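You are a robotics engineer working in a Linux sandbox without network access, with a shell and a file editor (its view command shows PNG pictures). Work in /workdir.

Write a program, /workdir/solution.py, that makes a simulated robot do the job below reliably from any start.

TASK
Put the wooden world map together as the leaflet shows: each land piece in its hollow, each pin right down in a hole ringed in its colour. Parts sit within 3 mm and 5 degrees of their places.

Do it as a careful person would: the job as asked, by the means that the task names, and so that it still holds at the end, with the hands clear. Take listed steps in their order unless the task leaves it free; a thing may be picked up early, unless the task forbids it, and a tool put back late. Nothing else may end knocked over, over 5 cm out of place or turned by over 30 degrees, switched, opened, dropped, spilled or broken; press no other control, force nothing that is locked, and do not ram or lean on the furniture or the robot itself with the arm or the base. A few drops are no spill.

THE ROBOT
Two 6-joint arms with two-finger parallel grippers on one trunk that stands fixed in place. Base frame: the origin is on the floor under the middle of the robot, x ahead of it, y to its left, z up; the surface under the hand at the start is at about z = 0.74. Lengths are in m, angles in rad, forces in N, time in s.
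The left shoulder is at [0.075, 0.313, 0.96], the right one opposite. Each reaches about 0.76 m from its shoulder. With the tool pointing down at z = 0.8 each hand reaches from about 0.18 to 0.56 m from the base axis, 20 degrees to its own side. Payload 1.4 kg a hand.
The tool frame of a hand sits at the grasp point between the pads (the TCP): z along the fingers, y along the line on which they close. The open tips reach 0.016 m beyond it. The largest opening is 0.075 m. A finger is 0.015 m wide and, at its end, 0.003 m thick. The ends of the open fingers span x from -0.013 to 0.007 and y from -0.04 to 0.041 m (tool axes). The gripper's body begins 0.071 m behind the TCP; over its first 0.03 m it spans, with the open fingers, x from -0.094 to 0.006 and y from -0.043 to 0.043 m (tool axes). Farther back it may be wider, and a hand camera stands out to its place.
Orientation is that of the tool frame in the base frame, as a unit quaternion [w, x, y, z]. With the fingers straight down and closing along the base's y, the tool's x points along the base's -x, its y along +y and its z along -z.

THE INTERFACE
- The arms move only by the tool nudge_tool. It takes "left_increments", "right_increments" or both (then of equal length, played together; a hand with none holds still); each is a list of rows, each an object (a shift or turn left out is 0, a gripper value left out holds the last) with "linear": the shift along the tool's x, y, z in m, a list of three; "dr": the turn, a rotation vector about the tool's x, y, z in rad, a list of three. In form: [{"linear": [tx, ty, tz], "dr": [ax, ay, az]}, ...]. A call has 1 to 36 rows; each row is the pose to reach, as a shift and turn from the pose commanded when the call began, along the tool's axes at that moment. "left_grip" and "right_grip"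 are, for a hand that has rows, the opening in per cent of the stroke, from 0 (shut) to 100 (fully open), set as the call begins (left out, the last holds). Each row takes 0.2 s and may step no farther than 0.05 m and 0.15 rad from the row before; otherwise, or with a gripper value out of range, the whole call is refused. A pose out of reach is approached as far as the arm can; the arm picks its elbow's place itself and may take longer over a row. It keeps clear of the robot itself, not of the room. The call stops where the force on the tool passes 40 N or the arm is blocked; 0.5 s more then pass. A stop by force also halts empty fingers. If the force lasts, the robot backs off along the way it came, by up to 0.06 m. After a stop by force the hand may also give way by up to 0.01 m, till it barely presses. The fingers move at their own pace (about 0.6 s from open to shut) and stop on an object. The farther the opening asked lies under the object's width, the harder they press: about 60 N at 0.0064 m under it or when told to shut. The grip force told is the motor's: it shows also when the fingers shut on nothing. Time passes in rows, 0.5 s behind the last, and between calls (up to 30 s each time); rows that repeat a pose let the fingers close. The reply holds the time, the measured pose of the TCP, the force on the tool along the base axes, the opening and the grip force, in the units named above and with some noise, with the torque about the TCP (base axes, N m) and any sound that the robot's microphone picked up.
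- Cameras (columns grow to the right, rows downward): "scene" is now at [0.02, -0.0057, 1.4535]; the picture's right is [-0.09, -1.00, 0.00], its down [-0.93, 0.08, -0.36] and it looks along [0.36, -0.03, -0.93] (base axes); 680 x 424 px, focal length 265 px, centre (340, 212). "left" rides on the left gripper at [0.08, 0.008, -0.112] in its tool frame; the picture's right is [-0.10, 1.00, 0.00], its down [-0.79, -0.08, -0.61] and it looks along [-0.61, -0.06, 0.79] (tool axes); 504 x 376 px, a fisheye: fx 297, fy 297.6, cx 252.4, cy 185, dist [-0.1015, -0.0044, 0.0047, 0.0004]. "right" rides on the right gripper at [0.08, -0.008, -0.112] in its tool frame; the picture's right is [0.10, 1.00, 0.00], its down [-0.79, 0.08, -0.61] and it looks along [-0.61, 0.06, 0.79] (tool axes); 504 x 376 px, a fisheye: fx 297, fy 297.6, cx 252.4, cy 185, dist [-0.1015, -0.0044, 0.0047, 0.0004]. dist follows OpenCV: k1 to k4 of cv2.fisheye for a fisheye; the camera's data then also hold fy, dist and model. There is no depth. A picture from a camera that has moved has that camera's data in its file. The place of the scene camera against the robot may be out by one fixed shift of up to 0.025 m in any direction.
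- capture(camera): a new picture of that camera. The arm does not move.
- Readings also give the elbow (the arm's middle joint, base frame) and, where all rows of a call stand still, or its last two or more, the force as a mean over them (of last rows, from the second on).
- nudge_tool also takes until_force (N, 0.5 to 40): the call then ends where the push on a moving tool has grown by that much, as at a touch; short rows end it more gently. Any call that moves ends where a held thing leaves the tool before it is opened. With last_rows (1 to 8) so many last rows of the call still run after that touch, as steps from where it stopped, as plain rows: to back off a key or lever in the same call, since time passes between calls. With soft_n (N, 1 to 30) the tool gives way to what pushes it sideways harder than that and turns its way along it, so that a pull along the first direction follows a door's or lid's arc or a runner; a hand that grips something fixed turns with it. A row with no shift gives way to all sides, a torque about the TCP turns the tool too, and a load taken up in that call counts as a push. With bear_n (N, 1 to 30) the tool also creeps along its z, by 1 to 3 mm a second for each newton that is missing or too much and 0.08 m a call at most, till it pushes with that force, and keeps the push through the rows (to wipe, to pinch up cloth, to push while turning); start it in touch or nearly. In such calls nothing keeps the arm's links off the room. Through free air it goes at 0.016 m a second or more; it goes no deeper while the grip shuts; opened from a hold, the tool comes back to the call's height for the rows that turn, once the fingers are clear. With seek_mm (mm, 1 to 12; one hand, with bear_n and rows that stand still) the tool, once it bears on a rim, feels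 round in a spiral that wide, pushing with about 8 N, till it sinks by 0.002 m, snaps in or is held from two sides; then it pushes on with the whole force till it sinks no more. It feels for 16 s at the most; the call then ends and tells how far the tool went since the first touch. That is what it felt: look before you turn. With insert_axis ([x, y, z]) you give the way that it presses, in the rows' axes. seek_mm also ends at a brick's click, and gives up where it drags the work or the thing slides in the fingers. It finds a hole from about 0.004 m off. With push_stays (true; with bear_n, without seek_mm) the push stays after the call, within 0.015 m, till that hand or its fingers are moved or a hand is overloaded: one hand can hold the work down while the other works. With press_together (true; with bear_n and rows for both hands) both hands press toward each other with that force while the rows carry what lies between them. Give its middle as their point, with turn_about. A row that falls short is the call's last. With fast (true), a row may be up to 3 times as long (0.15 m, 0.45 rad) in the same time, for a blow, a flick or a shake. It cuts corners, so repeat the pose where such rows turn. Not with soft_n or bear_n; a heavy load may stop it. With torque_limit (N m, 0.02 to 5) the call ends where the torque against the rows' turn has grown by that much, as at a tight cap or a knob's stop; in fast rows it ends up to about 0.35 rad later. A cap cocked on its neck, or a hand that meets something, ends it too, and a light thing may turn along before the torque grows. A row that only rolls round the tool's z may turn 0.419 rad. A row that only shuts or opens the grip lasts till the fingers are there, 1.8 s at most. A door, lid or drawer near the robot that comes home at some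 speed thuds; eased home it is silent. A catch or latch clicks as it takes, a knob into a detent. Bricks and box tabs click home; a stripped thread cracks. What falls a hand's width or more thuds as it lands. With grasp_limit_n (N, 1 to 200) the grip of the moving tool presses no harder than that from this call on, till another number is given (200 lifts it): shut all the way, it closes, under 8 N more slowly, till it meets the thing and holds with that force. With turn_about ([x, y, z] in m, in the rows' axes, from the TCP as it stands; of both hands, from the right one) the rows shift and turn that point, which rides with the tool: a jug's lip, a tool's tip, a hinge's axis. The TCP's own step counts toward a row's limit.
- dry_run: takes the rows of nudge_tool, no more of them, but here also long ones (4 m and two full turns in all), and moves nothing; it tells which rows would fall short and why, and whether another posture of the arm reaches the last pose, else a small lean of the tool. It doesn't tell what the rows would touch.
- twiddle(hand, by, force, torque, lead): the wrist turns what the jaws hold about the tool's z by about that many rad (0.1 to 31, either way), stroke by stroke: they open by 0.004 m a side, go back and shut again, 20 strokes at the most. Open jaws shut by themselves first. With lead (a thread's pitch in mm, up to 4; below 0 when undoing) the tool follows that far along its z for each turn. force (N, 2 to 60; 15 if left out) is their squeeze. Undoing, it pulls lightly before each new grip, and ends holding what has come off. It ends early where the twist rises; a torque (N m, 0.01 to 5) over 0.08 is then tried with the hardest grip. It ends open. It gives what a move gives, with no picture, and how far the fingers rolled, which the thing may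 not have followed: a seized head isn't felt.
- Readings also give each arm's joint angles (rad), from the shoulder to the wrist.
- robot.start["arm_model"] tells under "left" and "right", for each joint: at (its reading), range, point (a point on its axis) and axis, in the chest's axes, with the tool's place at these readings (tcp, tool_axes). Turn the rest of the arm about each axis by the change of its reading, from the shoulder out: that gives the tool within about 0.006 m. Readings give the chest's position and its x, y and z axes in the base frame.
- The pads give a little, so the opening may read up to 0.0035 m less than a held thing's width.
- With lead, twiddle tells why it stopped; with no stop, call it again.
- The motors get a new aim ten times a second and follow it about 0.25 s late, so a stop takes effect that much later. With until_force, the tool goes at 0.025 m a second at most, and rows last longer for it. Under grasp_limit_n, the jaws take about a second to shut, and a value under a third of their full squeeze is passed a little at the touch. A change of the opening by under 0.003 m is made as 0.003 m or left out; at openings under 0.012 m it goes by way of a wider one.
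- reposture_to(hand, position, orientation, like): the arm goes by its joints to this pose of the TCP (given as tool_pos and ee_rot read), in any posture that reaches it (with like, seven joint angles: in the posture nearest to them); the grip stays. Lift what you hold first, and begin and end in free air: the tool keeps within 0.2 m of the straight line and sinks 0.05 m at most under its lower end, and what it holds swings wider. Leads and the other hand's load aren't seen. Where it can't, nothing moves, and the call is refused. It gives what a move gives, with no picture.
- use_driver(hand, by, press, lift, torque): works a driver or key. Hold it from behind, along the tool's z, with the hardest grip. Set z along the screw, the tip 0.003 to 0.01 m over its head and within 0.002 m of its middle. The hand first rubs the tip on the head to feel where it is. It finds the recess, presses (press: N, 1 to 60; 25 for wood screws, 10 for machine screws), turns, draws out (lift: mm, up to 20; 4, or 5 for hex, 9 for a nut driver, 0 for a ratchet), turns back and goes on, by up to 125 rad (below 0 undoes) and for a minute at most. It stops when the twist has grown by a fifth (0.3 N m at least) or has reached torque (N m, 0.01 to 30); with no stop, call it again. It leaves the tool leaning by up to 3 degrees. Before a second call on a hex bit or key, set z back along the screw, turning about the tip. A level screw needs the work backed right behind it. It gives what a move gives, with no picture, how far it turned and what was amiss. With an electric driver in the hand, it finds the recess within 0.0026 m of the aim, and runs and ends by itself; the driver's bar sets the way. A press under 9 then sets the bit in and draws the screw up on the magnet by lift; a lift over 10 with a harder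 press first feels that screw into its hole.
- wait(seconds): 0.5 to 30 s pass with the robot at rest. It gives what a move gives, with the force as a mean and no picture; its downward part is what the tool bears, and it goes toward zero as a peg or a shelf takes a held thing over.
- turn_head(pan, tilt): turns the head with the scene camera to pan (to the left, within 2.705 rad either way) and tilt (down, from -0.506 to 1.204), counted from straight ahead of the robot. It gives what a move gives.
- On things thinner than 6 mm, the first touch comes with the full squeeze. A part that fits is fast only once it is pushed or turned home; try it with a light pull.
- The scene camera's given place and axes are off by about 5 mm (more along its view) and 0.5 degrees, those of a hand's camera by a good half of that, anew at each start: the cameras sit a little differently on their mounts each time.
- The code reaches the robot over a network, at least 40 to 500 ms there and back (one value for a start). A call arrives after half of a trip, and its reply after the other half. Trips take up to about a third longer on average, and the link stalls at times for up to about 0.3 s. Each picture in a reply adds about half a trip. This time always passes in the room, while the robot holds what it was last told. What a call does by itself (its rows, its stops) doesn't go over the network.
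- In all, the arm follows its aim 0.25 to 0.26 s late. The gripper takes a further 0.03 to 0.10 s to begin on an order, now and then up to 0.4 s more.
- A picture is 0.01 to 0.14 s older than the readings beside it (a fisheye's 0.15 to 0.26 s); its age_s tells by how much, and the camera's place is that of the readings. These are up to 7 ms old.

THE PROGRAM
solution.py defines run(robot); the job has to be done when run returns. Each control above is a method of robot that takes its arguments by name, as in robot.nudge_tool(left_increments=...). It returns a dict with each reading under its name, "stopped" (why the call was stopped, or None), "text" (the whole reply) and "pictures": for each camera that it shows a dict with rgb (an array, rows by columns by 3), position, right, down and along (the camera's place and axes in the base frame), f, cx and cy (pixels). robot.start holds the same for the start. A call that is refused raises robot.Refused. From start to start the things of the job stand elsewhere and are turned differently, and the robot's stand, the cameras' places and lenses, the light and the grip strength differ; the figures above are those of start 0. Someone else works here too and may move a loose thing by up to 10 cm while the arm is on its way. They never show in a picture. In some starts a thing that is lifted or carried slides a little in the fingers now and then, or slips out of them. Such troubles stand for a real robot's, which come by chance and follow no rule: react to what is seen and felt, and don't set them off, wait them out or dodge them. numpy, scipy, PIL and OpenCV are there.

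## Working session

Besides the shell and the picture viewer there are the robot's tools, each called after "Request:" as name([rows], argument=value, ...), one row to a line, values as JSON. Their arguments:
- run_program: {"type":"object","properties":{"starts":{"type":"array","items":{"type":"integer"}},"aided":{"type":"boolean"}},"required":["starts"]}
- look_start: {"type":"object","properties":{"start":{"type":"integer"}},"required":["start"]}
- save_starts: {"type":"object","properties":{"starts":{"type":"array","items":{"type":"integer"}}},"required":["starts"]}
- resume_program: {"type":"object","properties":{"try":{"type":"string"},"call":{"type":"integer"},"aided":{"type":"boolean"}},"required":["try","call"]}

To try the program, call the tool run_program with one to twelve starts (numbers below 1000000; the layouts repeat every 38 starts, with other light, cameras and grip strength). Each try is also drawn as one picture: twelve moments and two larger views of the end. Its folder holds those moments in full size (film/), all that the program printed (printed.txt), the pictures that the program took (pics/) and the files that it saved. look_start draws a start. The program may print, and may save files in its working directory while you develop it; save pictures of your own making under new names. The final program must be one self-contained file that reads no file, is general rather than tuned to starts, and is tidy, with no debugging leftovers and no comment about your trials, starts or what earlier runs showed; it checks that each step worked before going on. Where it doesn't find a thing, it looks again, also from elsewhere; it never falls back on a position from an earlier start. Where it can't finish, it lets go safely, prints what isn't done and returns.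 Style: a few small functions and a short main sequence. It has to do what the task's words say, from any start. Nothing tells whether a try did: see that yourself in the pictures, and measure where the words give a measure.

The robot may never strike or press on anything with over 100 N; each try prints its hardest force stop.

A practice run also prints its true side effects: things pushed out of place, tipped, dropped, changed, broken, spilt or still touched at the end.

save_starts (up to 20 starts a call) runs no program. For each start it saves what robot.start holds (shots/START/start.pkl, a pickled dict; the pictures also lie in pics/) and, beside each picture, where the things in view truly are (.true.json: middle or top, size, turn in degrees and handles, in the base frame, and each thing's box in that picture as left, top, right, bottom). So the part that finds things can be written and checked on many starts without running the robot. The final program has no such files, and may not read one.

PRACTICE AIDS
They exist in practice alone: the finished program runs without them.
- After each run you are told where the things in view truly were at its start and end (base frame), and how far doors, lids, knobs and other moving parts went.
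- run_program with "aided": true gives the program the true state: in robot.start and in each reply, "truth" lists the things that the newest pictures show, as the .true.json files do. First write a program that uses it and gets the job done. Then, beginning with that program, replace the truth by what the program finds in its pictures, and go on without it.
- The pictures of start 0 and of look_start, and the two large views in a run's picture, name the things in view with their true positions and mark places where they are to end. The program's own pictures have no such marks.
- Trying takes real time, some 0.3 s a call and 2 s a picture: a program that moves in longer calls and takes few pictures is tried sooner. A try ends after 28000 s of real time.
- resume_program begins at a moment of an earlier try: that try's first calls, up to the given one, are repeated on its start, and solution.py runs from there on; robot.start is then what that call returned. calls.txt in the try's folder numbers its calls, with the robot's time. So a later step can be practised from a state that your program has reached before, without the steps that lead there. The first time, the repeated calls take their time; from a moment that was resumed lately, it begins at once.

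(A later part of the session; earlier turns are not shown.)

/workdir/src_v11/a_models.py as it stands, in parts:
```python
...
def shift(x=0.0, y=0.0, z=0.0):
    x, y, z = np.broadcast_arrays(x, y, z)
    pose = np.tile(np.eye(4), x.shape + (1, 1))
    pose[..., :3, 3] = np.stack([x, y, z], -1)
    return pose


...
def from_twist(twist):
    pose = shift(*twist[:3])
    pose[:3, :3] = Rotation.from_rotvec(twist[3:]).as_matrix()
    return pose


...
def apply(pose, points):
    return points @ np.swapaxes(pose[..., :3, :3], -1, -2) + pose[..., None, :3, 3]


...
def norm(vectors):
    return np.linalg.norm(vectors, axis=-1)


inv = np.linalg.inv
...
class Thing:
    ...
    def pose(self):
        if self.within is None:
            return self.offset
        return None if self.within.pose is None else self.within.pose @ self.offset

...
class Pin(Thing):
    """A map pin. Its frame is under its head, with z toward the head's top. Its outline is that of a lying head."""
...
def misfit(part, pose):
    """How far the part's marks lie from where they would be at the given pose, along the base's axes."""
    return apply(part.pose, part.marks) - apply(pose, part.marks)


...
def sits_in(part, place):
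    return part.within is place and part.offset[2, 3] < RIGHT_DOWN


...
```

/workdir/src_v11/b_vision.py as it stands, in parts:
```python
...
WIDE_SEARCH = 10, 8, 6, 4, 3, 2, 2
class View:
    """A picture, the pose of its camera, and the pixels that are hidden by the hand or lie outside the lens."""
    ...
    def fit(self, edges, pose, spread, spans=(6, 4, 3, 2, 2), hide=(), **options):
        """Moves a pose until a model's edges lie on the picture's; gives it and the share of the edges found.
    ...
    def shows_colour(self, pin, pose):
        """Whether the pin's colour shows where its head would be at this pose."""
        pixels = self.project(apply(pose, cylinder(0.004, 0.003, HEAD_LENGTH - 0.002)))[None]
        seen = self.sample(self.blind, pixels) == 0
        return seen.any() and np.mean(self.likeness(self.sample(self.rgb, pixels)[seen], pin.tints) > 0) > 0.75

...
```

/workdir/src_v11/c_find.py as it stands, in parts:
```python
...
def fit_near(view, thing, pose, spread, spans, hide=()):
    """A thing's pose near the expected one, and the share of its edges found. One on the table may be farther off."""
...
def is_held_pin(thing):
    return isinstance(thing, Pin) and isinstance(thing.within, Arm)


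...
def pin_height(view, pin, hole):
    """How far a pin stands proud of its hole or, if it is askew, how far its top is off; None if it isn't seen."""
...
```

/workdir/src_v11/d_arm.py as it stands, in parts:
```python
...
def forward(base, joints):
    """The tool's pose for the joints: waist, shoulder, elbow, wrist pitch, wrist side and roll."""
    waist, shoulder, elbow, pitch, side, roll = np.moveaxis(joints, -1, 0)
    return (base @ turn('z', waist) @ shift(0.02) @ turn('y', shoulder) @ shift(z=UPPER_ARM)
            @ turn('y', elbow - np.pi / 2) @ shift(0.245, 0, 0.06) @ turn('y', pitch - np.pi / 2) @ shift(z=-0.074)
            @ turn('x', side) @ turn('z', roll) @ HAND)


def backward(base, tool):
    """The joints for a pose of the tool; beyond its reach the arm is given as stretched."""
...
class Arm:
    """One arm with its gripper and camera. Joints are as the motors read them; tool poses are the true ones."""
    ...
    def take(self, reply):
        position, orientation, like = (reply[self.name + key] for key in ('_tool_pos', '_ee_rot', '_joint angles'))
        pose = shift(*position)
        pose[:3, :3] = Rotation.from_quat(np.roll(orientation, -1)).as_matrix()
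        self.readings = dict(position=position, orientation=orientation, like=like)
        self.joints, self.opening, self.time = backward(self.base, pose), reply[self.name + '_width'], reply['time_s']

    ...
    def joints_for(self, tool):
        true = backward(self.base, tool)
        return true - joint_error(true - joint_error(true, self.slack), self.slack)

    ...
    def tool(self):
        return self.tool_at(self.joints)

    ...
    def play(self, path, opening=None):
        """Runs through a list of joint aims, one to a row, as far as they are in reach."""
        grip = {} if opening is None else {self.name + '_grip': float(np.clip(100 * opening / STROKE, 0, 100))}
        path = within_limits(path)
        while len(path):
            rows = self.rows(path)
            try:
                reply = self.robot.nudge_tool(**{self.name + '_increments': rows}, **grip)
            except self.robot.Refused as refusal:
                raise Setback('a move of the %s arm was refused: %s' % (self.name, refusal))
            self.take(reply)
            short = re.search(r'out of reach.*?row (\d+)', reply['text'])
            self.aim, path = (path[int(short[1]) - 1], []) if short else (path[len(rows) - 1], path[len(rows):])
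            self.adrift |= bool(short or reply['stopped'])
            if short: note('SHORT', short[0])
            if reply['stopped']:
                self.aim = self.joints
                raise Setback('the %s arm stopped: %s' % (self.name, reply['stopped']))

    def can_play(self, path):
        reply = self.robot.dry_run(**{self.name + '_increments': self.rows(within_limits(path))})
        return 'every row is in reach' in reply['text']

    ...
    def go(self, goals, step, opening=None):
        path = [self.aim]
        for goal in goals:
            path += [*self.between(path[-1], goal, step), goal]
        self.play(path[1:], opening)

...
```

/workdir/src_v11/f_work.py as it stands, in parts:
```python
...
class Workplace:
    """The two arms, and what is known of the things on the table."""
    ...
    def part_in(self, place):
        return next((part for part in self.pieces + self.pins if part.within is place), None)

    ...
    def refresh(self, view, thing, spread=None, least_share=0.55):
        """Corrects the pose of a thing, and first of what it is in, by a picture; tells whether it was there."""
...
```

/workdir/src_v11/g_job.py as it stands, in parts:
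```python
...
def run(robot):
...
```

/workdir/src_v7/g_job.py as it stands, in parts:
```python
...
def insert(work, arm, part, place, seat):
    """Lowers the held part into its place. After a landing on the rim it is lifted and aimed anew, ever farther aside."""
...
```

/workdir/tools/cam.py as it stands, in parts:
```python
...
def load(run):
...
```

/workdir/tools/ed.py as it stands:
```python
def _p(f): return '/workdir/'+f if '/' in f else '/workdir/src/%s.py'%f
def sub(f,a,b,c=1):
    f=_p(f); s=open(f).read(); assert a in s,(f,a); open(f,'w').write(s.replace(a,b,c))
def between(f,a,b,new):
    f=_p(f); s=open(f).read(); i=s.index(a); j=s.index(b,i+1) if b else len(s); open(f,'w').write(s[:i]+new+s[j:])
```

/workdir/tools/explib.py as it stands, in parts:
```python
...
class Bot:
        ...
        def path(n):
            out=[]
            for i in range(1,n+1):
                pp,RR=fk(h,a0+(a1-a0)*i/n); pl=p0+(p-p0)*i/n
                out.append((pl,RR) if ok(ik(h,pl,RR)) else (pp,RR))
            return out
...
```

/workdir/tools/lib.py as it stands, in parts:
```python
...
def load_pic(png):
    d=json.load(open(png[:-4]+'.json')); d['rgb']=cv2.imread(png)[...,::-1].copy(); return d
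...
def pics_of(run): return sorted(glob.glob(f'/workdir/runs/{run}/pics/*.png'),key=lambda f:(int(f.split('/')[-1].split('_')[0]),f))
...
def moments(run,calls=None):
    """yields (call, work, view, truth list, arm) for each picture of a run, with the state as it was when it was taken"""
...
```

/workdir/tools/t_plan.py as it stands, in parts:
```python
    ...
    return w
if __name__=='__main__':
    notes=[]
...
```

View /workdir/v/m.png

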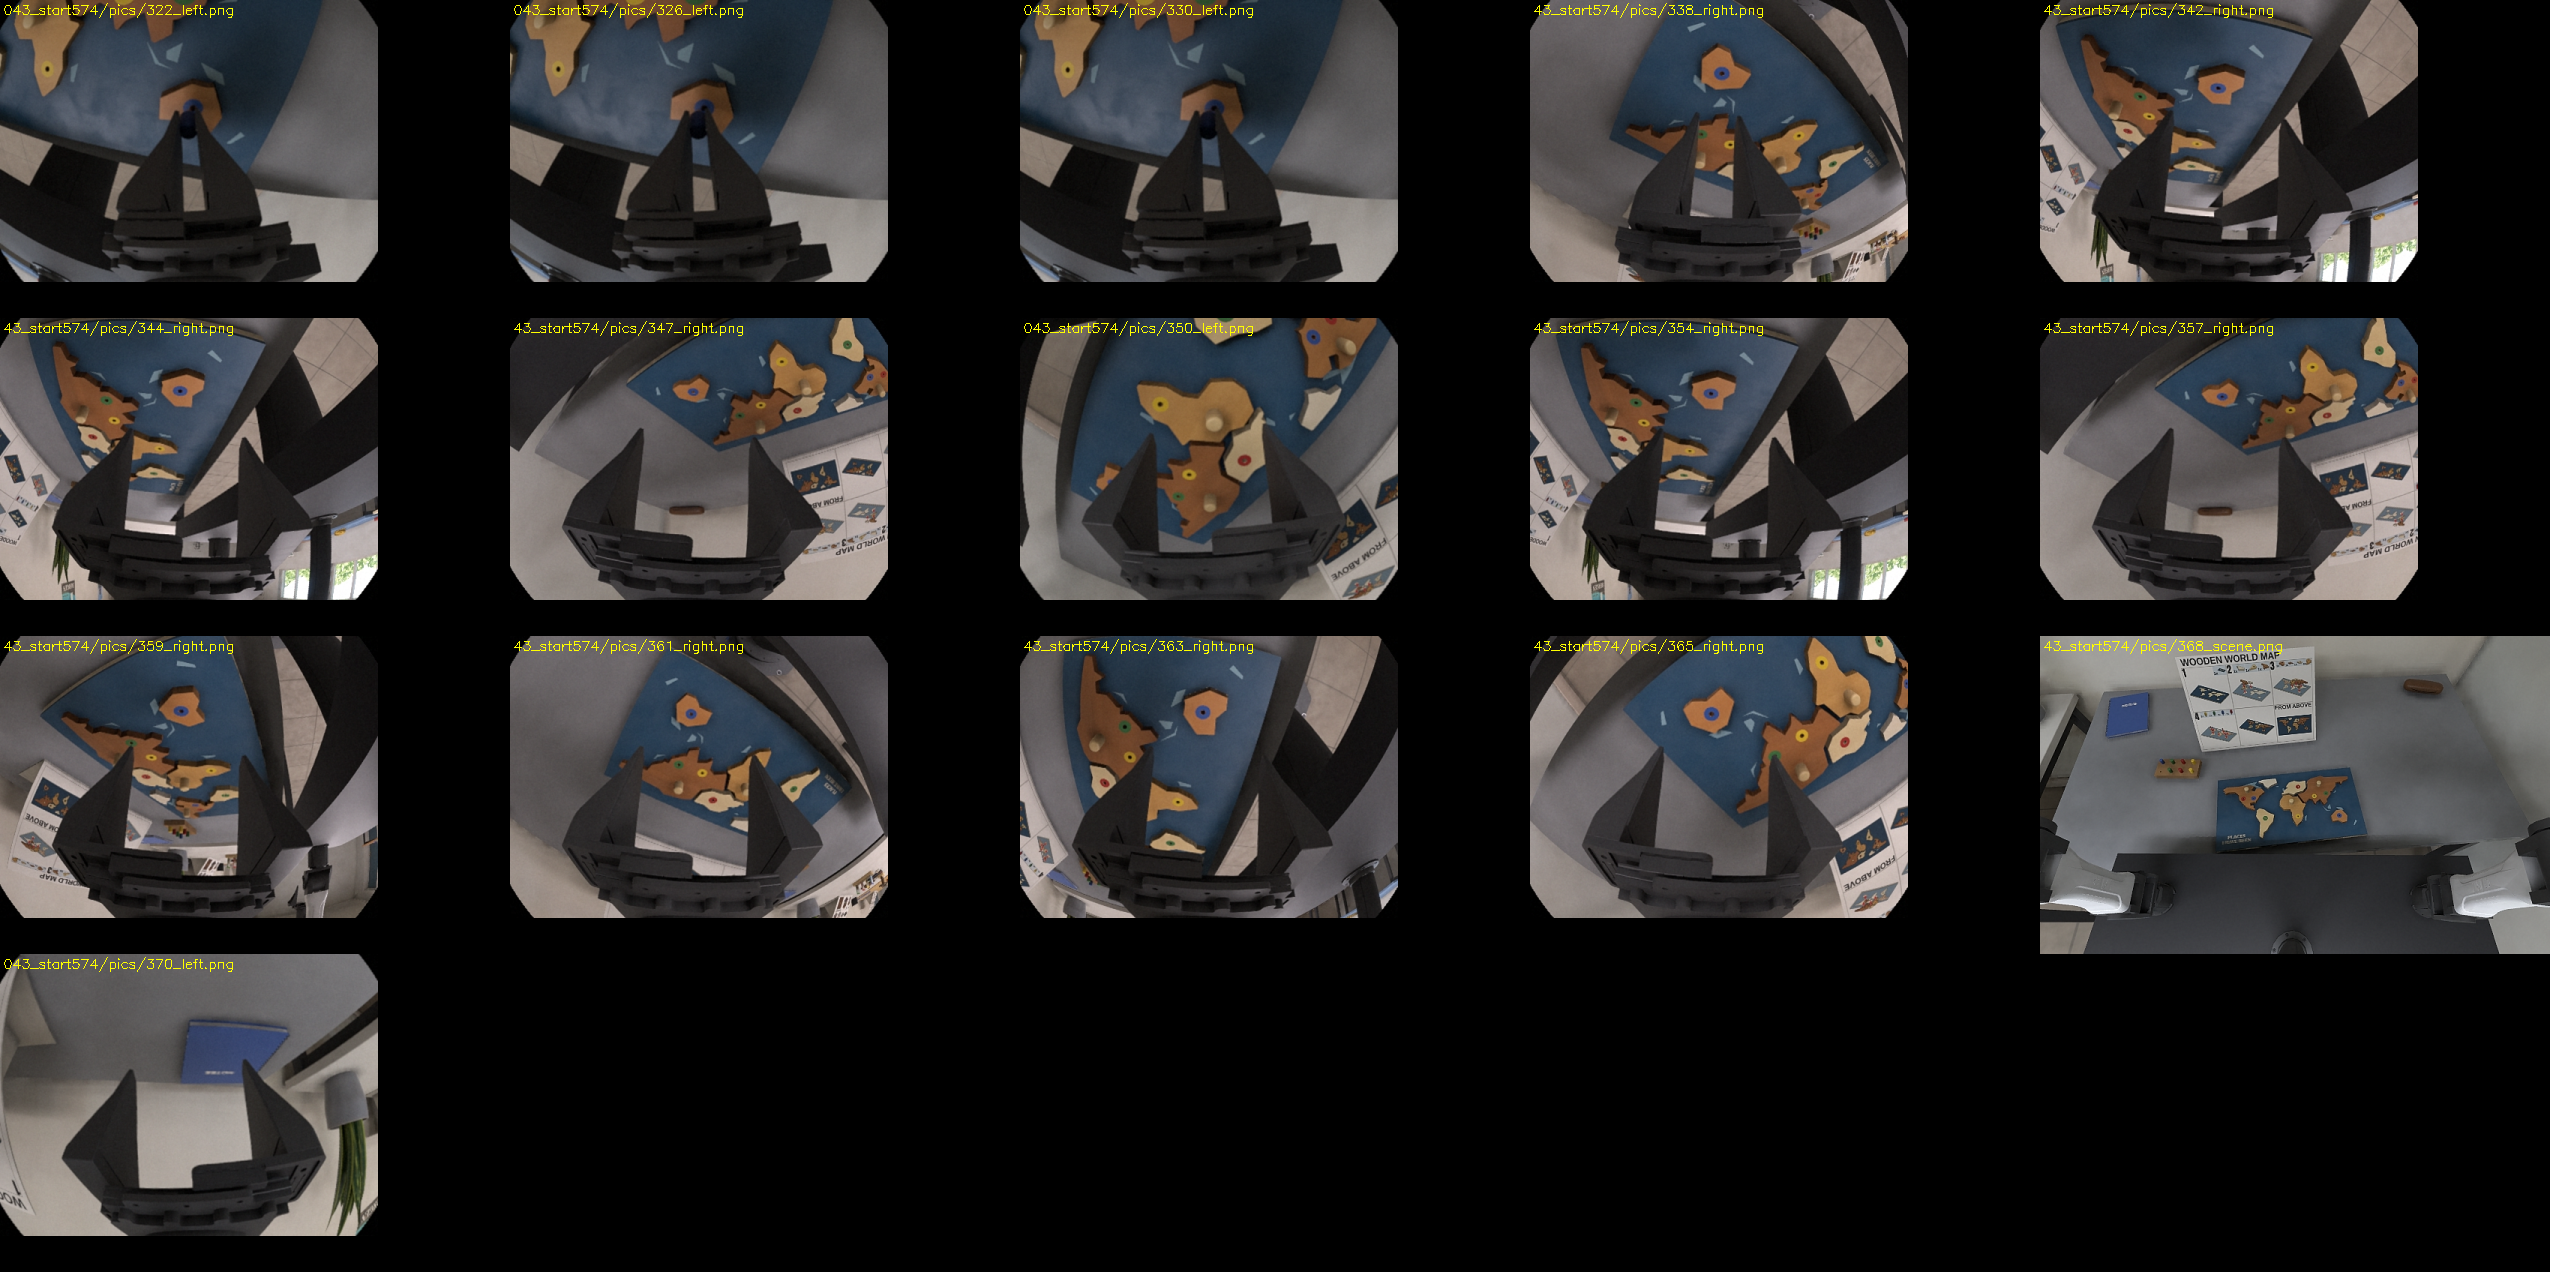

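```bash
cd /workdir && cat > /tmp/z.py <<'E'
import cv2,numpy as np
ims=[]
for n in (313,318,320,322,326,330):
    im=cv2.imread(f'/workdir/runs/043_start574/pics/{n}_left.png')[105:205,205:305]
    im=(255*(im/255.)**0.55).astype('uint8')
    im=cv2.resize(im,None,fx=5,fy=5,interpolation=cv2.INTER_CUBIC); cv2.putText(im,str(n),(3,14),0,0.5,(0,255,255)); ims.append(im)
cv2.imwrite('/workdir/v/m.png',np.vstack([np.hstack(ims[:3]),np.hstack(ims[3:])]))
E
python /tmp/z.py; sed -n '266,290p' runs/043_start574/calls.txt | tr '\n' ';'; cat runs/043_start574/pics/322_left.json | head -c 900
```

```text
266 636.9 s nudge_tool;267 637.3 s capture;268 638.9 s nudge_tool;269 640.2 s nudge_tool;270 642.0 s nudge_tool;271 642.4 s capture;272 646.0 s nudge_tool;273 652.7 s nudge_tool;274 655.3 s nudge_tool;275 655.7 s capture;276 658.1 s nudge_tool;277 658.5 s capture;278 663.1 s nudge_tool;279 663.4 s capture;280 664.0 s dry_run;281 669.0 s nudge_tool;282 671.0 s nudge_tool;283 671.4 s capture;284 671.9 s dry_run;285 677.4 s nudge_tool;286 679.7 s nudge_tool;287 680.0 s capture;288 681.5 s nudge_tool;289 683.3 s nudge_tool;290 687.0 s nudge_tool;{"position": [0.3689, -0.0976, 0.912], "right": [0.4501, -0.8915, 0.0517], "down": [-0.708, -0.3209, 0.6291], "along": [-0.5442, -0.3198, -0.7757], "f": 297.0, "cx": 252.4, "cy": 185.0, "fy": 297.6, "dist": [-0.1015, -0.0044, 0.0047, 0.0004], "model": "fisheye", "age_s": 0.231}
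```

View /workdir/v/m.png

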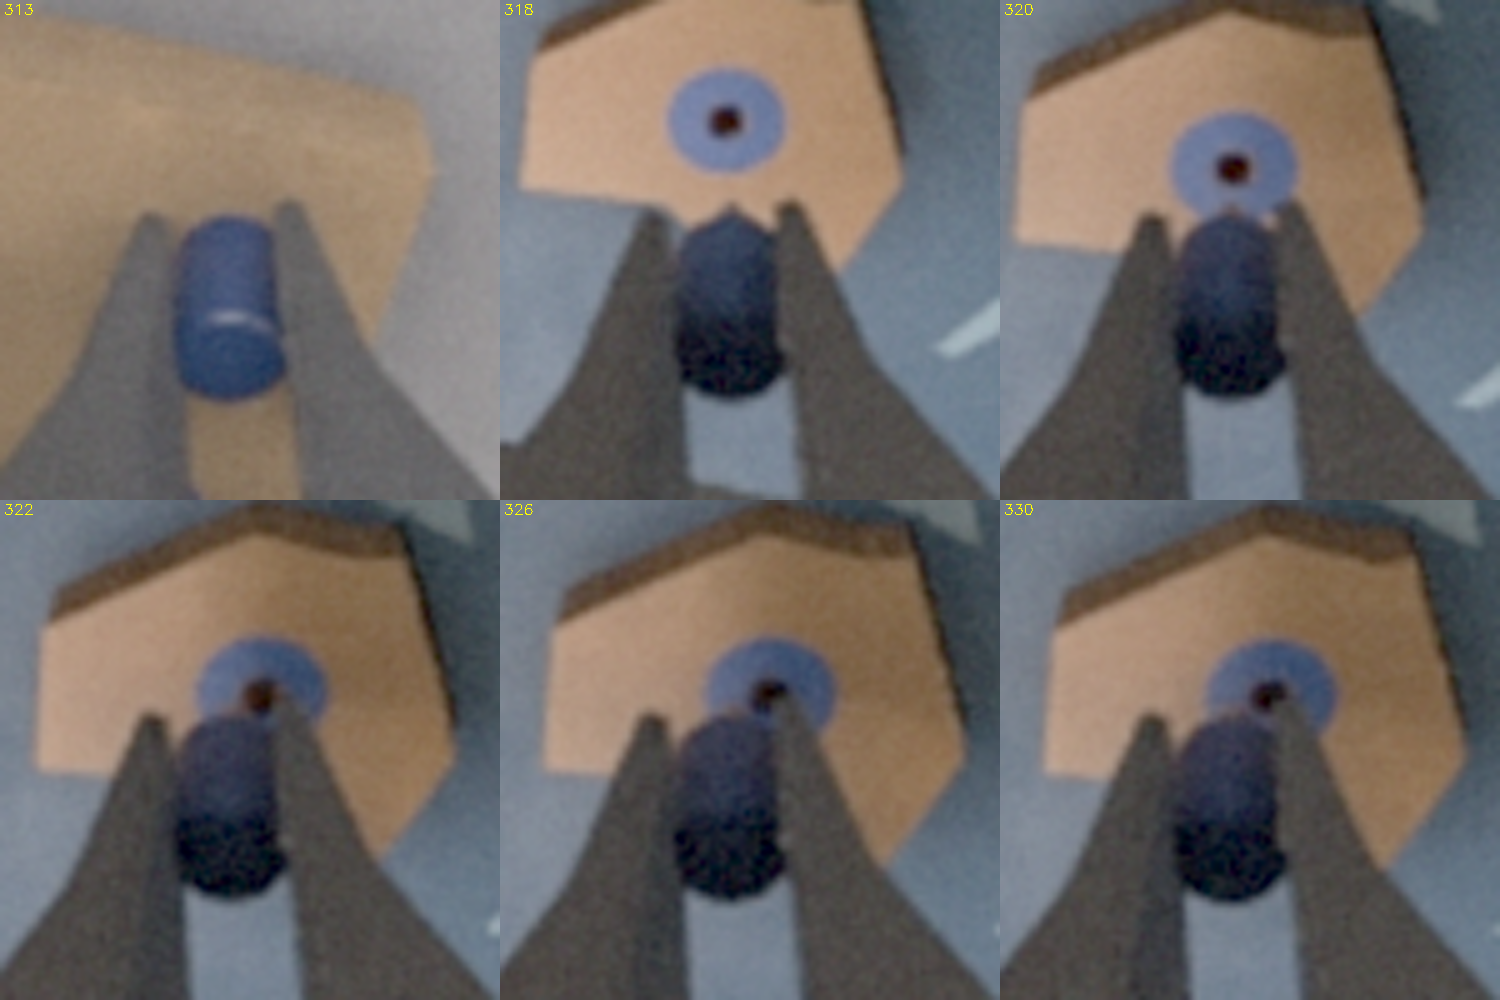

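```bash
cd /workdir && grep -n "def misfit" -A10 src/a_models.py; grep -n "def apparent" -A6 src/*.py; cat > tools/t_let.py <<'E'
"""replays pin insertions: measured offset, ray, truth"""
import sys,re; sys.path.insert(0,'/workdir/tools')
import lib
from lib import *
lib.note=lambda *a:None
from multiprocessing import Pool
def job(run):
    out=[]
    txt=open(run+'/printed.txt',errors='ignore').read()
    ch={int(m[0]):m for m in re.findall(r'\[(\d+) p.*INSERT (\w+) pin \[([^\]]*)\] (pushed)?.*T\[([-\d.]+), ([-\d.]+)\] \[([-\d.]+), ([-\d.]+)\] t(\d+)',txt)}
    for c,w,v,T,a in moments(run.split('/')[-1],set(ch)):
        _,col,off,pushed,x,y,z0,z1,t=ch[c]; off=np.array(off.split(),float)
        p=w.part_in(a)
        if p is None: continue
        hole=min(w.holes+w.holder.holes,key=lambda h:norm((h.pose-p.pose)[:2,3]))
        if hole.colour is None: continue
        ray=(p.pose-v.pose)[:3,3]; ray/=norm(ray)
        out.append(dict(run=run[-12:],c=c,col=col,piece=hole.within.name,off=off,pushed=bool(pushed),true=(float(z0)-0.756)*1000,tilt=int(t),ray=ray,lean=norm(a.tool[:2,2]),toolz=a.tool[2,3]))
    return out
runs=sorted(sum([glob.glob('/workdir/runs/%s*'%p) for p in sys.argv[1:]],[]))
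runs=[r for r in runs if glob.glob(r+'/states.pkl')]
with Pool(2) as P: R=sum(P.map(job,runs),[])
pickle.dump(R,open('/tmp/let.pkl','wb')); print(len(R))
E
ls runs | cut -c1-3 | uniq -c | tail -18 | tr '\n' ';'; python tools/t_let.py 030 031 032 035 038
```

```text
331:def misfit(part, pose):
332-    """How far the part's marks lie from where they would be at the given pose, along the base's axes."""
333-    return apply(part.pose, part.marks) - apply(pose, part.marks)
334-
335-
336-def apparent(off, ray):
337-    """A misfit less most of its share along the line of sight, of which a picture tells least."""
338-    return off - 0.65 * ray * (off.mean(0) @ ray) / (ray @ ray)
339-
340-
341-def sits_in(part, place):
src/a_models.py:336:def apparent(off, ray):
src/a_models.py-337-    """A misfit less most of its share along the line of sight, of which a picture tells least."""
src/a_models.py-338-    return off - 0.65 * ray * (off.mean(0) @ ray) / (ray @ ray)
src/a_models.py-339-
src/a_models.py-340-
src/a_models.py-341-def sits_in(part, place):
src/a_models.py-342-    return part.within is place and part.offset[2, 3] < RIGHT_DOWN
      1 026;      6 027;      1 028;      6 029;      1 030;     12 031;     12 032;     12 033;      1 034;     12 035;      1 036;      1 037;     12 038;      1 039;      1 040;      1 041;      1 042;     12 043;1190
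```

```bash
cd /workdir && cat > /tmp/c.py <<'E'
import pickle,numpy as np
np.set_printoptions(precision=1,suppress=True,linewidth=200)
R=pickle.load(open('/tmp/let.pkl','rb'))
for r in R:
    ray,off=r['ray'],r['off']; h=ray[:2]/np.linalg.norm(ray[:2]); r['side']=off[0]*-h[1]+off[1]*h[0]; r['fore']=off[:2]@h
    r['app']=off[2]-r['fore']*ray[2]/np.linalg.norm(ray[:2]); r['ang']=np.degrees(np.arccos(-ray[2]))
P=[0,1,10,50,90,99,100]
land=[a for a,b in zip(R,R[1:]) if not a['pushed'] and a['true']<13]
for name,S in (('landed in',[r for r in land if r['true']<10.6]),('landed rim',[r for r in land if r['true']>=10.6]),('pushed in',[r for r in R if r['pushed'] and r['true']<9]),('pushed rim',[r for r in R if r['pushed'] and r['true']>=9])):
    print(name,len(S))
    for k,f in (('true',lambda r:r['true']),('z',lambda r:r['off'][2]),('zerr',lambda r:r['off'][2]-r['true']),('side',lambda r:r['side']),('fore',lambda r:r['fore']),('app',lambda r:r['app']),('ang',lambda r:r['ang'])):
        if S: print('  %5s'%k,np.percentile([f(r) for r in S],P))
print()
for a,b in zip(R,R[1:]):
    if b['pushed'] and (b['true']>2.5 or a['off'][2]-b['off'][2]<3): print(a['run'],a['c'],a['piece'],'lean %.2f ang %.0f'%(a['lean'],a['ang']),*['| z %.1f side %.1f fore %.1f true %.0f'%(r['off'][2],r['side'],r['fore'],r['true']) for r in (a,b)],'dtool %.1f'%((a['toolz']-b['toolz'])*1000))
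E
python /tmp/c.py
```

```text
landed in 362
   true [ 4.  5.  6.  8.  9.  9. 10.]
      z [ 3.1  4.6  6.   7.7  8.8  9.3 10.8]
   zerr [-5.9 -2.5 -0.8 -0.1  0.5  1.2  5.1]
   side [-2.2 -1.1 -0.4 -0.   0.4  0.7  0.8]
   fore [-2.7 -1.4 -0.7 -0.2  0.4  1.   1.8]
    app [-1.2  4.3  5.8  7.5  8.7  9.2  9.9]
    ang [10.8 30.4 31.8 47.8 69.5 79.1 80.5]
landed rim 108
   true [11. 11. 12. 12. 12. 12. 12.]
      z [ 6.6  7.7 11.  11.8 12.3 16.6 17. ]
   zerr [-5.4 -3.3 -0.9 -0.2  0.3  4.6  5. ]
   side [-4.4 -3.5 -2.1 -0.2  1.6  3.5  3.6]
   fore [-2.6 -2.6 -1.3  1.1  2.6  4.1  4.7]
    app [ 2.4  6.2 10.2 12.8 14.6 15.4 24.5]
    ang [11.2 13.3 31.1 33.1 63.7 70.3 80.5]
pushed in 361
   true [0.  0.  0.  0.  0.  1.4 7. ]
      z [-5.7 -3.7 -1.8 -0.7 -0.1  1.5  6.5]
   zerr [-6.4 -4.4 -1.9 -0.8 -0.1  1.   4.8]
   side [-1.  -0.7 -0.3 -0.1  0.3  0.6  0.7]
   fore [-2.8 -1.6 -1.  -0.5  0.3  1.5  2.1]
    app [-10.6  -4.7  -2.2  -1.3  -0.3   1.2   7. ]
    ang [ 9.6 30.2 32.  48.  69.9 79.6 81.3]
pushed rim 6
   true [ 9.   9.1 10.  12.  12.  12.  12. ]
      z [3.4 3.7 6.  9.2 9.6 9.9 9.9]
   zerr [-7.6 -7.3 -5.2 -2.8 -1.3 -0.5 -0.5]
   side [-1.8 -1.7 -1.3 -0.3  0.4  0.7  0.7]
   fore [-3.9 -3.7 -2.   0.5  1.2  1.4  1.4]
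    app [-3.2 -2.6  2.9  9.9 11.5 12.1 12.1]
    ang [30.7 30.7 31.  31.5 31.8 31.9 31.9]

031_start369 425 Australia lean 0.57 ang 64 | z 7.2 side 0.1 fore 1.0 true 8 | z 2.3 side 0.3 fore 1.2 true 4 dtool 3.1
031_start369 809 North America lean 0.00 ang 31 | z 8.7 side -0.5 fore -0.0 true 9 | z 8.6 side 0.0 fore 0.2 true 9 dtool -1.4
031_start369 816 North America lean 0.01 ang 30 | z 7.6 side -0.4 fore -0.8 true 11 | z -0.4 side -0.2 fore -0.7 true 6 dtool 4.2
032_start417 462 North America lean 0.00 ang 32 | z 6.6 side -1.6 fore -2.6 true 12 | z 3.4 side -0.6 fore -3.9 true 11 dtool -0.6
035_start495 472 North America lean 0.01 ang 32 | z 9.9 side -1.2 fore -0.1 true 12 | z 9.9 side -0.8 fore 1.4 true 12 dtool -1.7
035_start495 476 North America lean 0.01 ang 32 | z 9.9 side -0.8 fore 1.4 true 12 | z 9.2 side -1.8 fore 1.0 true 12 dtool 0.3
035_start502 544 North America lean 0.01 ang 31 | z 9.2 side 1.2 fore 1.0 true 12 | z 9.2 side 0.7 fore 0.8 true 12 dtool -0.7
035_start502 548 North America lean 0.02 ang 31 | z 9.2 side 0.7 fore 0.8 true 12 | z 9.2 side 0.1 fore -0.0 true 12 dtool -0.4
038_start567 304 Australia lean 0.57 ang 63 | z 8.0 side -0.1 fore 0.3 true 8 | z 6.5 side 0.0 fore 1.0 true 7 dtool -0.7
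```

```bash
cd /workdir && sed -n 40,60p tools/t_mock.py; ls runs/043_start574/pics | head -8; ls shots | tr '\n' ' '
```

```text
Workplace.count_pins=lambda *a,**k:True
_shut=lib.shut_on
def shut(arm,part,width): W[0]=width; _shut(arm,part,width); W[0]=0
lib.shut_on=shut
lib.measure=lambda *a:np.zeros(3)
_push=lib.push_in
lib.push_in=lambda *a:_push(*a) or True
_td=Arm.touch_down
def td(a,tool): _td(a,tool); a.go([a.joints_for(tool)],0.01)
Arm.touch_down=td
lib.ft=lambda a:0
lib.note=lambda *a:print(*a) if a[0] in ('SETBACK','RESYNC') or len(sys.argv)>2 else None
lib.Workplace=lambda robot:w; lib.get_bearings=lambda w:True
lib.run(r); print(r.calls,r.t)
000_left.json
000_left.png
000_right.json
000_right.png
000_scene.json
000_scene.png
006_scene.json
006_scene.png
0 1 10 11 12 13 14 15 16 17 18 19 2 20 21 22 23 24 25 26 27 28 29 3 30 31 32 33 34 35 36 37 4 5 6 7 8 9 
```

Request:
save_starts(starts=[574,583,589,595])

```text
shots/574: start.pkl, pics/000_scene.true.json, pics/000_right.true.json, pics/000_left.true.json
shots/583: start.pkl, pics/000_scene.true.json, pics/000_right.true.json, pics/000_left.true.json
shots/589: start.pkl, pics/000_scene.true.json, pics/000_right.true.json, pics/000_left.true.json
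shots/595: start.pkl, pics/000_scene.true.json, pics/000_right.true.json, pics/000_left.true.json
```

```bash
cd /workdir && cat > tools/t_again.py <<'E'
"""t_again.py RUN UPTO [SRC]: follows a final-build run through its pictures (poses from their files); saves states.pkl"""
import sys,re,os; sys.path.insert(0,'/workdir/tools')
import lib
from lib import *
if len(sys.argv)>3:
    for _f in sorted(glob.glob('/workdir/%s/[a-z]_*.py'%sys.argv[3])): exec(compile(open(_f).read(),_f,'exec'),vars(lib))
    from lib import *
name=sys.argv[1]; start=pickle.load(open('/workdir/shots/%s/start.pkl'%name.split('start')[1],'rb'))
files=pics_of(name)[3:]; caps=[int(l.split()[0]) for l in open(f'/workdir/runs/{name}/calls.txt') if 'capture' in l]; assert len(files)==len(caps)
class Stop(BaseException): pass
W=[0]; STATES={}
class Mock:
    class Refused(Exception): pass
    def __init__(s): s.start=start; s.pose={}; s.width={}; s.k=0
    def reply(s):
        r=dict(text='',stopped=None,time_s=0)
        for n,p in s.pose.items():
            r[n+'_tool_pos']=p[:3,3].tolist(); r[n+'_ee_rot']=np.roll(Rotation.from_matrix(p[:3,:3]).as_quat(),1).tolist(); r[n+'_width']=s.width[n]; r[n+'_joint angles']=[0]*7
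        return r
    def nudge_tool(s,**k):
        for n in s.pose:
            rows=k.get(n+'_increments')
            if rows:
                s.pose[n]=s.pose[n]@from_twist(rows[-1]['linear']+rows[-1]['dr'])
                if n+'_grip' in k: s.width[n]=max(k[n+'_grip']*0.00075,W[0])
        return s.reply()
    def dry_run(s,**k): return dict(text='every row is in reach')
    def reposture_to(s,**k): return s.reply()
    turn_head=reposture_to
    def capture(s,camera):
        if s.k>=len(files) or caps[s.k]>int(sys.argv[2]) or camera not in files[s.k]: print('END at',caps[s.k-1],camera); raise Stop()
        s.k+=1; return dict(pictures={camera:load_pic(files[s.k-1])})
r=Mock(); w=Workplace(r)
for a in w.arms: r.pose[a.name]=forward(a.base,a.aim); r.width[a.name]=a.opening; a.mount0=a.mount
def snapshot():
    things,places=[w.board,w.holder,w.leaflet,*w.pieces,*w.pins],[*(p.hollow for p in w.pieces),*w.holes,*w.holder.holes,*w.arms,None]
    return dict(things=[(t.offset,places.index(t.within)) for t in things],arms=[{k:v for k,v in vars(a).items() if k!='robot'} for a in w.arms],work=dict(head_error=w.head_error,head_doubt=w.head_doubt,not_table=w.not_table),unparked=[w.arms.index(a) for a in w.unparked],cameras={c:{a:b for a,b in p.items() if a!='rgb'} for c,p in start['pictures'].items()})
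_look=Arm.look
def look(a):
    if r.k<len(files) and a.name in files[r.k]:
        a.joints=backward(a.base,View(load_pic(files[r.k])).pose@inv(a.mount0)); STATES[caps[r.k]]=snapshot()
    return _look(a)
Arm.look=look
_shut=lib.shut_on
def shut(arm,part,width): W[0]=width-0.0016; _shut(arm,part,width); W[0]=0
lib.shut_on=shut
_td=Arm.touch_down
def td(a,tool): _td(a,tool); a.go([a.joints_for(shift(z=-0.0014)@tool)],0.01)
Arm.touch_down=td
lib.ft=lambda a:''
lib.note=lambda *a:print('   [%d p%s t0]'%(caps[r.k-1],os.path.basename(files[r.k-1])[:3]),*a)
lib.Workplace=lambda robot:w
try: lib.run(r)
except Stop: pass
pickle.dump(STATES,open(f'/workdir/runs/{name}/states.pkl','wb'))
E
python tools/t_again.py 043_start574 300 > /tmp/574.txt; tail -3 /tmp/574.txt | cut -c1-200; awk '{c=substr($1,2)+0} c>=262&&c<=290' /tmp/574.txt | sed 's/  */ /g' | cut -c1-170
```

```text
   [287 p330 t0]   refresh Australia 1.00 [ 0.03  0.17  0.31  0.34  0.91 -4.02] 
   [287 p330 t0] INSERT blue pin [-1.33  3.27  8.26] pushed 
END at 287 left
 [262 p304 t0] refresh board 0.96 [-0.55 1.46 0.49 2.53 3.59 -3.47] 
 [262 p304 t0] refresh Asia 0.99 [ 0.31 -0.38 0.01 -6.24 -7.01 -1.3 ] 
 [262 p304 t0] CHECK Asia [-0.34 -0.35 0.01] app 0.4 top 0.3 
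 [262 p304 t0] refresh board 0.94 [ 0.12 -0.47 0.28 1.78 -1.25 0.73] 
 [262 p304 t0] refresh Asia 0.99 [ 0.03 0.2 -0.27 1.72 3.05 -1.05] 
 [262 p304 t0] plan blue pin left to hole in Australia [ 0.3 -0.14] cost 0.16 hold 0 lean 0.01 leeway 0.0
 [265 p307 t0] refresh pin holder 1.00 [ 2.48 1.8 -1.95 -7.52 0.4 -2.26] 
 [265 p307 t0] refresh blue pin 1.00 [-0.25 0.07 -0.06 0.22 -1.91 0.05] 
 [265 p307 t0] at [ 0. 0. 0. -0. 0. 0.] 
 [267 p309 t0] refresh pin holder 0.99 [ 0.49 0.44 -0.55 4.99 -1.86 1.49] 
 [267 p309 t0] refresh blue pin 1.00 [-0.04 0.05 -0.06 -0.66 1.93 0.04] 
 [267 p309 t0] at [ 0. 0. 0. -0. 0. 0.] 
 [267 p309 t0] width 12.0 10.4
 [271 p313 t0] refresh pin holder 0.89 [-0.27 -0.12 0.47 0.27 -0.56 -0.45] 
 [275 p318 t0] refresh blue pin 0.59 [ 0.16 0.29 -0.46 -0.11 0. -0. ] 
 [275 p318 t0] refresh board 0.82 [ 2.05 -0.1 -0.72 -14.16 -12.03 -1.06] 
 [275 p318 t0] refresh Australia 1.00 [-1.37 -0.06 -0.2 0.47 0.38 -3.69] 
 [277 p320 t0] refresh blue pin 0.83 [ 1.3 1.68 -2.32 -0.52 0.38 0. ] 
 [277 p320 t0] refresh board 0.89 [-0.71 0.46 0.11 -0.9 1.32 0.26] 
 [277 p320 t0] refresh Australia 1.00 [-0.01 0.06 -0.01 -0.2 0.63 0.7 ] 
 [277 p320 t0] INSERT blue pin [ 0.94 -1.24 14.89] [7.25 3.6 3.33] 
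 [279 p322 t0] refresh blue pin 0.35 [-0.02 -0.24 0.46 0.16 -0.12 -0. ] LOW
 [279 p322 t0] refresh board 0.91 [ 0.75 -1.68 -1.5 -4.18 0.45 -2.39] 
 [279 p322 t0] refresh Australia 1.00 [-0.08 0.01 -0.13 0.42 0.3 1.74] 
 [279 p322 t0] INSERT blue pin [-0.59 1.52 8.91] [ 6.53 -1.65 -0.17] 
 [279 p322 t0] PUSHED 1 [-0. 0. -0. 0. 0. 0.] 21
 [283 p326 t0] refresh blue pin 0.50 [-0.71 -0.2 -0. 0.13 -0.61 0. ] LOW
 [283 p326 t0] refresh board 0.92 [-0.62 1.27 1.18 2.85 -1.38 2.39] 
 [283 p326 t0] refresh Australia 1.00 [ 0.07 0.11 -0.02 -0.13 0.04 0.19] 
 [283 p326 t0] INSERT blue pin [-1.2 3.12 8.87] pushed 
 [283 p326 t0] PUSHED 1 [-0. 0. -0. 0. 0. 0.] 25
 [287 p330 t0] refresh blue pin 0.27 [ 0.13 -0.2 0.41 0.07 -0. 0. ] LOW
 [287 p330 t0] refresh blue pin UNSEEN
 [287 p330 t0] refresh board 0.90 [ 0.34 -0.06 0.41 2.1 0.78 -0.95] 
 [287 p330 t0] refresh Australia 1.00 [ 0.03 0.17 0.31 0.34 0.91 -4.02] 
 [287 p330 t0] INSERT blue pin [-1.33 3.27 8.26] pushed 
```

```bash
cd /workdir && cat > /tmp/e.py <<'E'
import sys; sys.path.insert(0,'/workdir/tools')
from ed import *
between('c_find','def find_pin(','def pin_height(','''def find_held_pin(view, pin, pose, spread, spans):
    """The pose of a held pin after the least slip that gives its place in the picture; None if it isn't seen."""
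    found, share = fit_near(view, pin, pose, spread, spans)
    ray, slip = (apply(inv(pose), other[None, :3, 3])[0] for other in (view.pose, found))
    firm = ray / np.square(spread[:3])
    return found @ shift(*-ray * (firm @ slip) / (firm @ ray)) if share > 0.3 else None


def find_pin(view, pin, pose, spread, spans):
    """The pose of a pin that is about where it is expected, else None. In the holder or part way in, it may lean."""
    if is_held_pin(pin):
        return find_held_pin(view, pin, pose, spread, spans)
    may_lean = isinstance(pin.within, Place) and not (pin.within.colour and sits_in(pin, pin.within))
    leaning = [0.002, 0.002, 0.002, 0.25, 0.25, 0.005, 3], WIDE_SEARCH
    for search in [(spread, spans)] + [leaning] * may_lean:
        found, share = fit_near(view, pin, pose, *search)
        if share > 0.55 and view.shows_colour(pin, found):
            return found
    return None


''')
E
python /tmp/e.py
cat > tools/t_let2.py <<'E'
"""replays pin insertions with the present in-hand tracking"""
import sys,re; sys.path.insert(0,'/workdir/tools')
import lib
from lib import *
lib.note=lambda *a:None
from multiprocessing import Pool
new=lib.find_held_pin
def old(view,pin,pose,spread,spans):
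    f,s=fit_near(view,pin,pose,spread,spans); return f if s>0.3 else None
def job(run):
    out=[]
    txt=open(run+'/printed.txt',errors='ignore').read()
    ch={int(m[0]):m for m in re.findall(r'\[(\d+) p.*INSERT (\w+) pin \[([^\]]*)\] (pushed)?.*T\[([-\d.]+), ([-\d.]+)\] \[([-\d.]+), ([-\d.]+)\] t(\d+)',txt)}
    if not ch: return out
    chain={}
    for c,w,v,T,a in moments(run.split('/')[-1],set(range(min(ch)-8,max(ch)+1))):
        p=a and w.part_in(a)
        if not isinstance(p,Pin): chain={}; continue
        hole=min(w.holes+w.holder.holes,key=lambda h:norm((h.pose-p.pose)[:2,3]))
        o0=p.offset; offs=[]; w.refresh(v,hole)
        for f in (old,new):
            lib.find_held_pin=f; p.offset=chain.get(f,o0); w.refresh(v,p); chain[f]=p.offset; offs.append(misfit(p,hole.pose)[0]*1000)
        if c not in ch or hole.colour is None: continue
        _,col,off,pushed,x,y,z0,z1,t=ch[c]
        ray=(p.pose-v.pose)[:3,3]; ray/=norm(ray)
        out.append(dict(run=run[-12:],c=c,col=col,piece=hole.within.name,old=offs[0],off=offs[1],pushed=bool(pushed),true=(float(z0)-0.756)*1000,tilt=int(t),ray=ray,lean=norm(a.tool[:2,2]),toolz=a.tool[2,3]))
    return out
runs=sorted(sum([glob.glob('/workdir/runs/%s*'%p) for p in sys.argv[1:]],[]))
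runs=[r for r in runs if glob.glob(r+'/log.pkl')]
with Pool(2) as P: R=sum(P.map(job,runs),[])
pickle.dump(R,open('/tmp/let.pkl','wb')); print(len(R))
P=[0,1,10,50,90,99,100]
for name,S in (('before',[r for r in R if not r['pushed']]),('pushed',[r for r in R if r['pushed']])):
    for k in ('old','off'): e=[r[k][2]-r['true'] for r in S]; print(name,k,np.percentile(e,P),'sd %.2f'%np.std(e))
for r in R:
    if not r['pushed'] and max(abs(r[k][2]-r['true']) for k in ('old','off'))>2.2: print(r['run'],r['c'],r['col'],r['piece'][:7],'lean %.2f'%r['lean'],'true %.0f old %.1f new %.1f'%(r['true'],r['old'][2],r['off'][2]))
E
python tools/t_let2.py 031 032 035 038
```

```text
1190
before old [-5.84 -3.06 -0.95 -0.15  0.44  1.15  5.13] sd 0.77
before off [-5.87 -3.21 -0.97 -0.18  0.45  1.12  4.99] sd 0.79
pushed old [-7.56 -5.37 -1.93 -0.77 -0.15  1.01  4.79] sd 1.03
pushed off [-6.39 -4.36 -1.98 -0.79 -0.15  1.12  4.63] sd 0.97
031_start350 481 blue North A lean 0.02 true 18 old 16.4 new 15.8
031_start350 483 blue North A lean 0.02 true 12 old 11.0 new 8.7
031_start350 489 blue North A lean 0.02 true 12 old 11.4 new 9.2
031_start350 492 blue North A lean 0.02 true 8 old 7.9 new 5.7
031_start369 816 red North A lean 0.01 true 11 old 7.6 new 7.6
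031_start378 291 blue Austral lean 0.00 true 19 old 16.2 new 16.2
031_start378 293 blue Austral lean 0.01 true 8 old 4.7 new 4.7
031_start378 362 yellow Asia lean 0.02 true 18 old 18.2 new 15.4
031_start378 364 yellow Asia lean 0.01 true 7 old 6.8 new 2.5
032_start392 425 green South A lean 0.01 true 19 old 16.5 new 16.5
032_start392 427 green South A lean 0.02 true 8 old 5.6 new 5.6
032_start417 462 blue North A lean 0.00 true 12 old 6.7 new 9.6
035_start495 467 blue North A lean 0.00 true 19 old 15.0 new 15.2
035_start502 542 blue North A lean 0.02 true 22 old 18.9 new 19.0
035_start502 544 blue North A lean 0.01 true 12 old 9.2 new 9.4
035_start528 430 green Asia lean 0.71 true 12 old 16.9 new 16.9
035_start528 432 green Asia lean 0.72 true 12 old 17.0 new 16.9
035_start528 435 green Asia lean 0.71 true 5 old 10.1 new 10.0
038_start543 562 blue Austral lean 0.00 true 19 old 16.8 new 16.1
038_start544 420 green South A lean 0.02 true 21 old 17.5 new 17.5
038_start544 422 green South A lean 0.02 true 8 old 4.7 new 4.7
038_start555 415 yellow Africa lean 0.01 true 17 old 14.4 new 14.5
038_start555 417 yellow Africa lean 0.01 true 8 old 5.4 new 5.5
038_start559 716 blue North A lean 0.00 true 18 old 14.6 new 14.6
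038_start559 718 blue North A lean 0.01 true 9 old 3.2 new 3.1
```

```bash
cd /workdir && cat > tools/t_let3.py <<'E'
"""collects views of held pins for experiments"""
import sys,re,copy; sys.path.insert(0,'/workdir/tools')
import lib
from lib import *
lib.note=lambda *a:None
from multiprocessing import Pool
def job(run):
    out=[]
    txt=open(run+'/printed.txt',errors='ignore').read()
    ch={int(m[0]):m for m in re.findall(r'\[(\d+) p.*INSERT (\w+) pin \[([^\]]*)\] (pushed)?.*T\[([-\d.]+), ([-\d.]+)\] \[([-\d.]+), ([-\d.]+)\] t(\d+)',txt)}
    if not ch: return out
    chain=None
    for c,w,v,T,a in moments(run.split('/')[-1],set(range(min(ch)-8,max(ch)+1))):
        p=a and w.part_in(a)
        if not isinstance(p,Pin): chain=None; continue
        hole=min(w.holes+w.holder.holes,key=lambda h:norm((h.pose-p.pose)[:2,3]))
        if hole.colour is None or not w.refresh(v,hole): continue
        t=[t for t in T if t['name'].startswith(p.colour) and norm(np.array(t['centre'])-p.pose[:3,3])<0.02]
        if chain is None: chain=dict(run=run[-12:],col=p.colour,piece=hole.within.name,o0=p.offset,steps=[]); out.append(chain)
        v.rgb=v.rgb[80:230,190:320].copy(); v.blind=v.blind[80:230,190:320].copy(); v.centre=v.centre-[190,80]
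        chain['steps'].append(dict(c=c,view=vars(v),tool=a.tool,hole=hole.pose,pushed=c in ch and bool(ch[c][3]),true=t and (t[0]['foot_top_z'][0]-0.756)*1000,tilt=t and t[0]['tilt']))
    return out
runs=sorted(sum([glob.glob('/workdir/runs/%s*'%p) for p in sys.argv[1:]],[]))
runs=[r for r in runs if glob.glob(r+'/log.pkl')]
with Pool(2) as P: R=sum(P.map(job,runs),[])
pickle.dump(R,open('/tmp/held.pkl','wb')); print(len(R))
E
python tools/t_let3.py 031 032 035 038
cat > /tmp/d.py <<'E'
import sys; sys.path.insert(0,'/workdir/tools')
import lib
from lib import *
lib.note=lambda *a:None
R=pickle.load(open('/tmp/held.pkl','rb'))
def mkview(d): v=View.__new__(View); vars(v).update(d); return v
SP=[0.0007, 0.0007, 0.0012] + [0.005] * 3 + [3]
def old(v,p,pose,s):
    f,sh=v.fit(p.edges,pose,SP,WIDE_SEARCH[2:]); return f if sh>0.3 else pose
def none(v,p,pose,s): return pose
def run(f):
    E=[]
    for ch in R:
        p=Pin(ch['col']); o=ch['o0']; pushed=False
        for s in ch['steps']:
            pushed|=s['pushed']
            pose=f(mkview(s['view']),p,s['tool']@o,s); o=inv(s['tool'])@pose
            off=(apply(pose,p.marks)-apply(s['hole'],p.marks))[0]*1000
            if s['true']!=[]: E.append((off[2]-s['true'],pushed,s['true'],norm(off[:2]),ch,s))
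    return E
def report(name,E):
    P=[0,1,10,50,90,99,100]
    for pu in (0,1): e=[x[0] for x in E if x[1]==pu and x[2]<13]; print(name,pu,np.percentile(e,P),'sd %.2f'%np.std(e),'xy in hole',np.percentile([x[3] for x in E if x[1]==pu and x[2]<10],[50,90,99,100]))
if __name__=='__main__':
    A,B=run(old),run(none); report('old',A); report('none',B)
    for a,b in zip(A,B):
        if not a[1] and a[2]<13 and max(abs(a[0]),abs(b[0]))>2: print(a[4]['run'],a[5]['c'],a[4]['col'],'lean %.2f tilt %s'%(norm(a[5]['tool'][:2,2]),a[5]['tilt']),'true %.0f old %.1f none %.1f'%(a[2],a[0],b[0]))
E
python /tmp/d.py
```

```text
367
old 0 [-5.86 -2.72 -0.92 -0.12  0.51  3.46  9.05] sd 1.03 xy in hole [  0.44   0.87   2.51 208.94]
old 1 [-7.56 -5.4  -2.01 -0.8  -0.15  0.92  4.79] sd 1.06 xy in hole [0.59 1.17 1.91 2.96]
none 0 [-2.78 -2.33 -1.02 -0.42  0.17  3.02  9.36] sd 0.92 xy in hole [  0.46   0.87   2.16 208.25]
none 1 [-7.09 -5.52 -1.54 -0.51 -0.05  0.53  4.18] sd 1.02 xy in hole [0.48 1.08 1.9  3.73]
031_start350 483 blue lean 0.02 tilt 1 true 12 old -2.1 none -0.0
031_start350 486 blue lean 0.02 tilt 1 true 12 old -2.5 none -0.0
031_start350 489 blue lean 0.02 tilt 1 true 12 old -2.8 none -0.0
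031_start350 492 blue lean 0.02 tilt 1 true 8 old -2.3 none 0.4
031_start362 486 yellow lean 0.00 tilt 90 true 3 old 9.0 none 9.4
031_start373 295 green lean 0.45 tilt 0 true 7 old 0.5 none -2.1
031_start378 293 blue lean 0.01 tilt 0 true 8 old -3.3 none -1.8
032_start391 403 red lean 0.01 tilt 1 true 12 old -0.6 none -2.4
032_start391 406 red lean 0.01 tilt 1 true 9 old -0.6 none -2.5
032_start392 427 green lean 0.02 tilt 0 true 8 old -2.4 none -2.8
032_start392 467 blue lean 0.00 tilt 0 true 12 old -1.9 none -2.0
032_start404 276 blue lean 0.31 tilt 0 true 8 old -1.1 none -2.1
032_start417 462 blue lean 0.00 tilt 0 true 12 old -5.4 none -0.9
035_start495 469 blue lean 0.01 tilt 0 true 12 old -2.1 none -0.1
035_start495 472 blue lean 0.01 tilt 1 true 12 old -2.2 none -0.3
035_start502 544 blue lean 0.01 tilt 0 true 12 old -2.7 none -0.3
035_start514 567 yellow lean 0.00 tilt 90 true 2 old 8.1 none 8.3
035_start525 374 yellow lean 0.00 tilt 0 true 7 old 0.2 none -2.3
035_start528 338 blue lean 0.72 tilt 1 true 8 old -0.1 none -2.7
035_start528 430 green lean 0.71 tilt 3 true 12 old 4.9 none 4.5
035_start528 432 green lean 0.72 tilt 3 true 12 old 5.0 none 4.2
035_start528 435 green lean 0.71 tilt 2 true 5 old 5.1 none 4.7
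038_start555 417 yellow lean 0.01 tilt 1 true 8 old -2.6 none 0.1
038_start559 718 blue lean 0.01 tilt 0 true 9 old -5.9 none -1.2
038_start566 267 blue lean 0.72 tilt 0 true 8 old 0.4 none -2.5
038_start567 394 yellow lean 0.57 tilt 1 true 12 old -2.7 none -0.4
```

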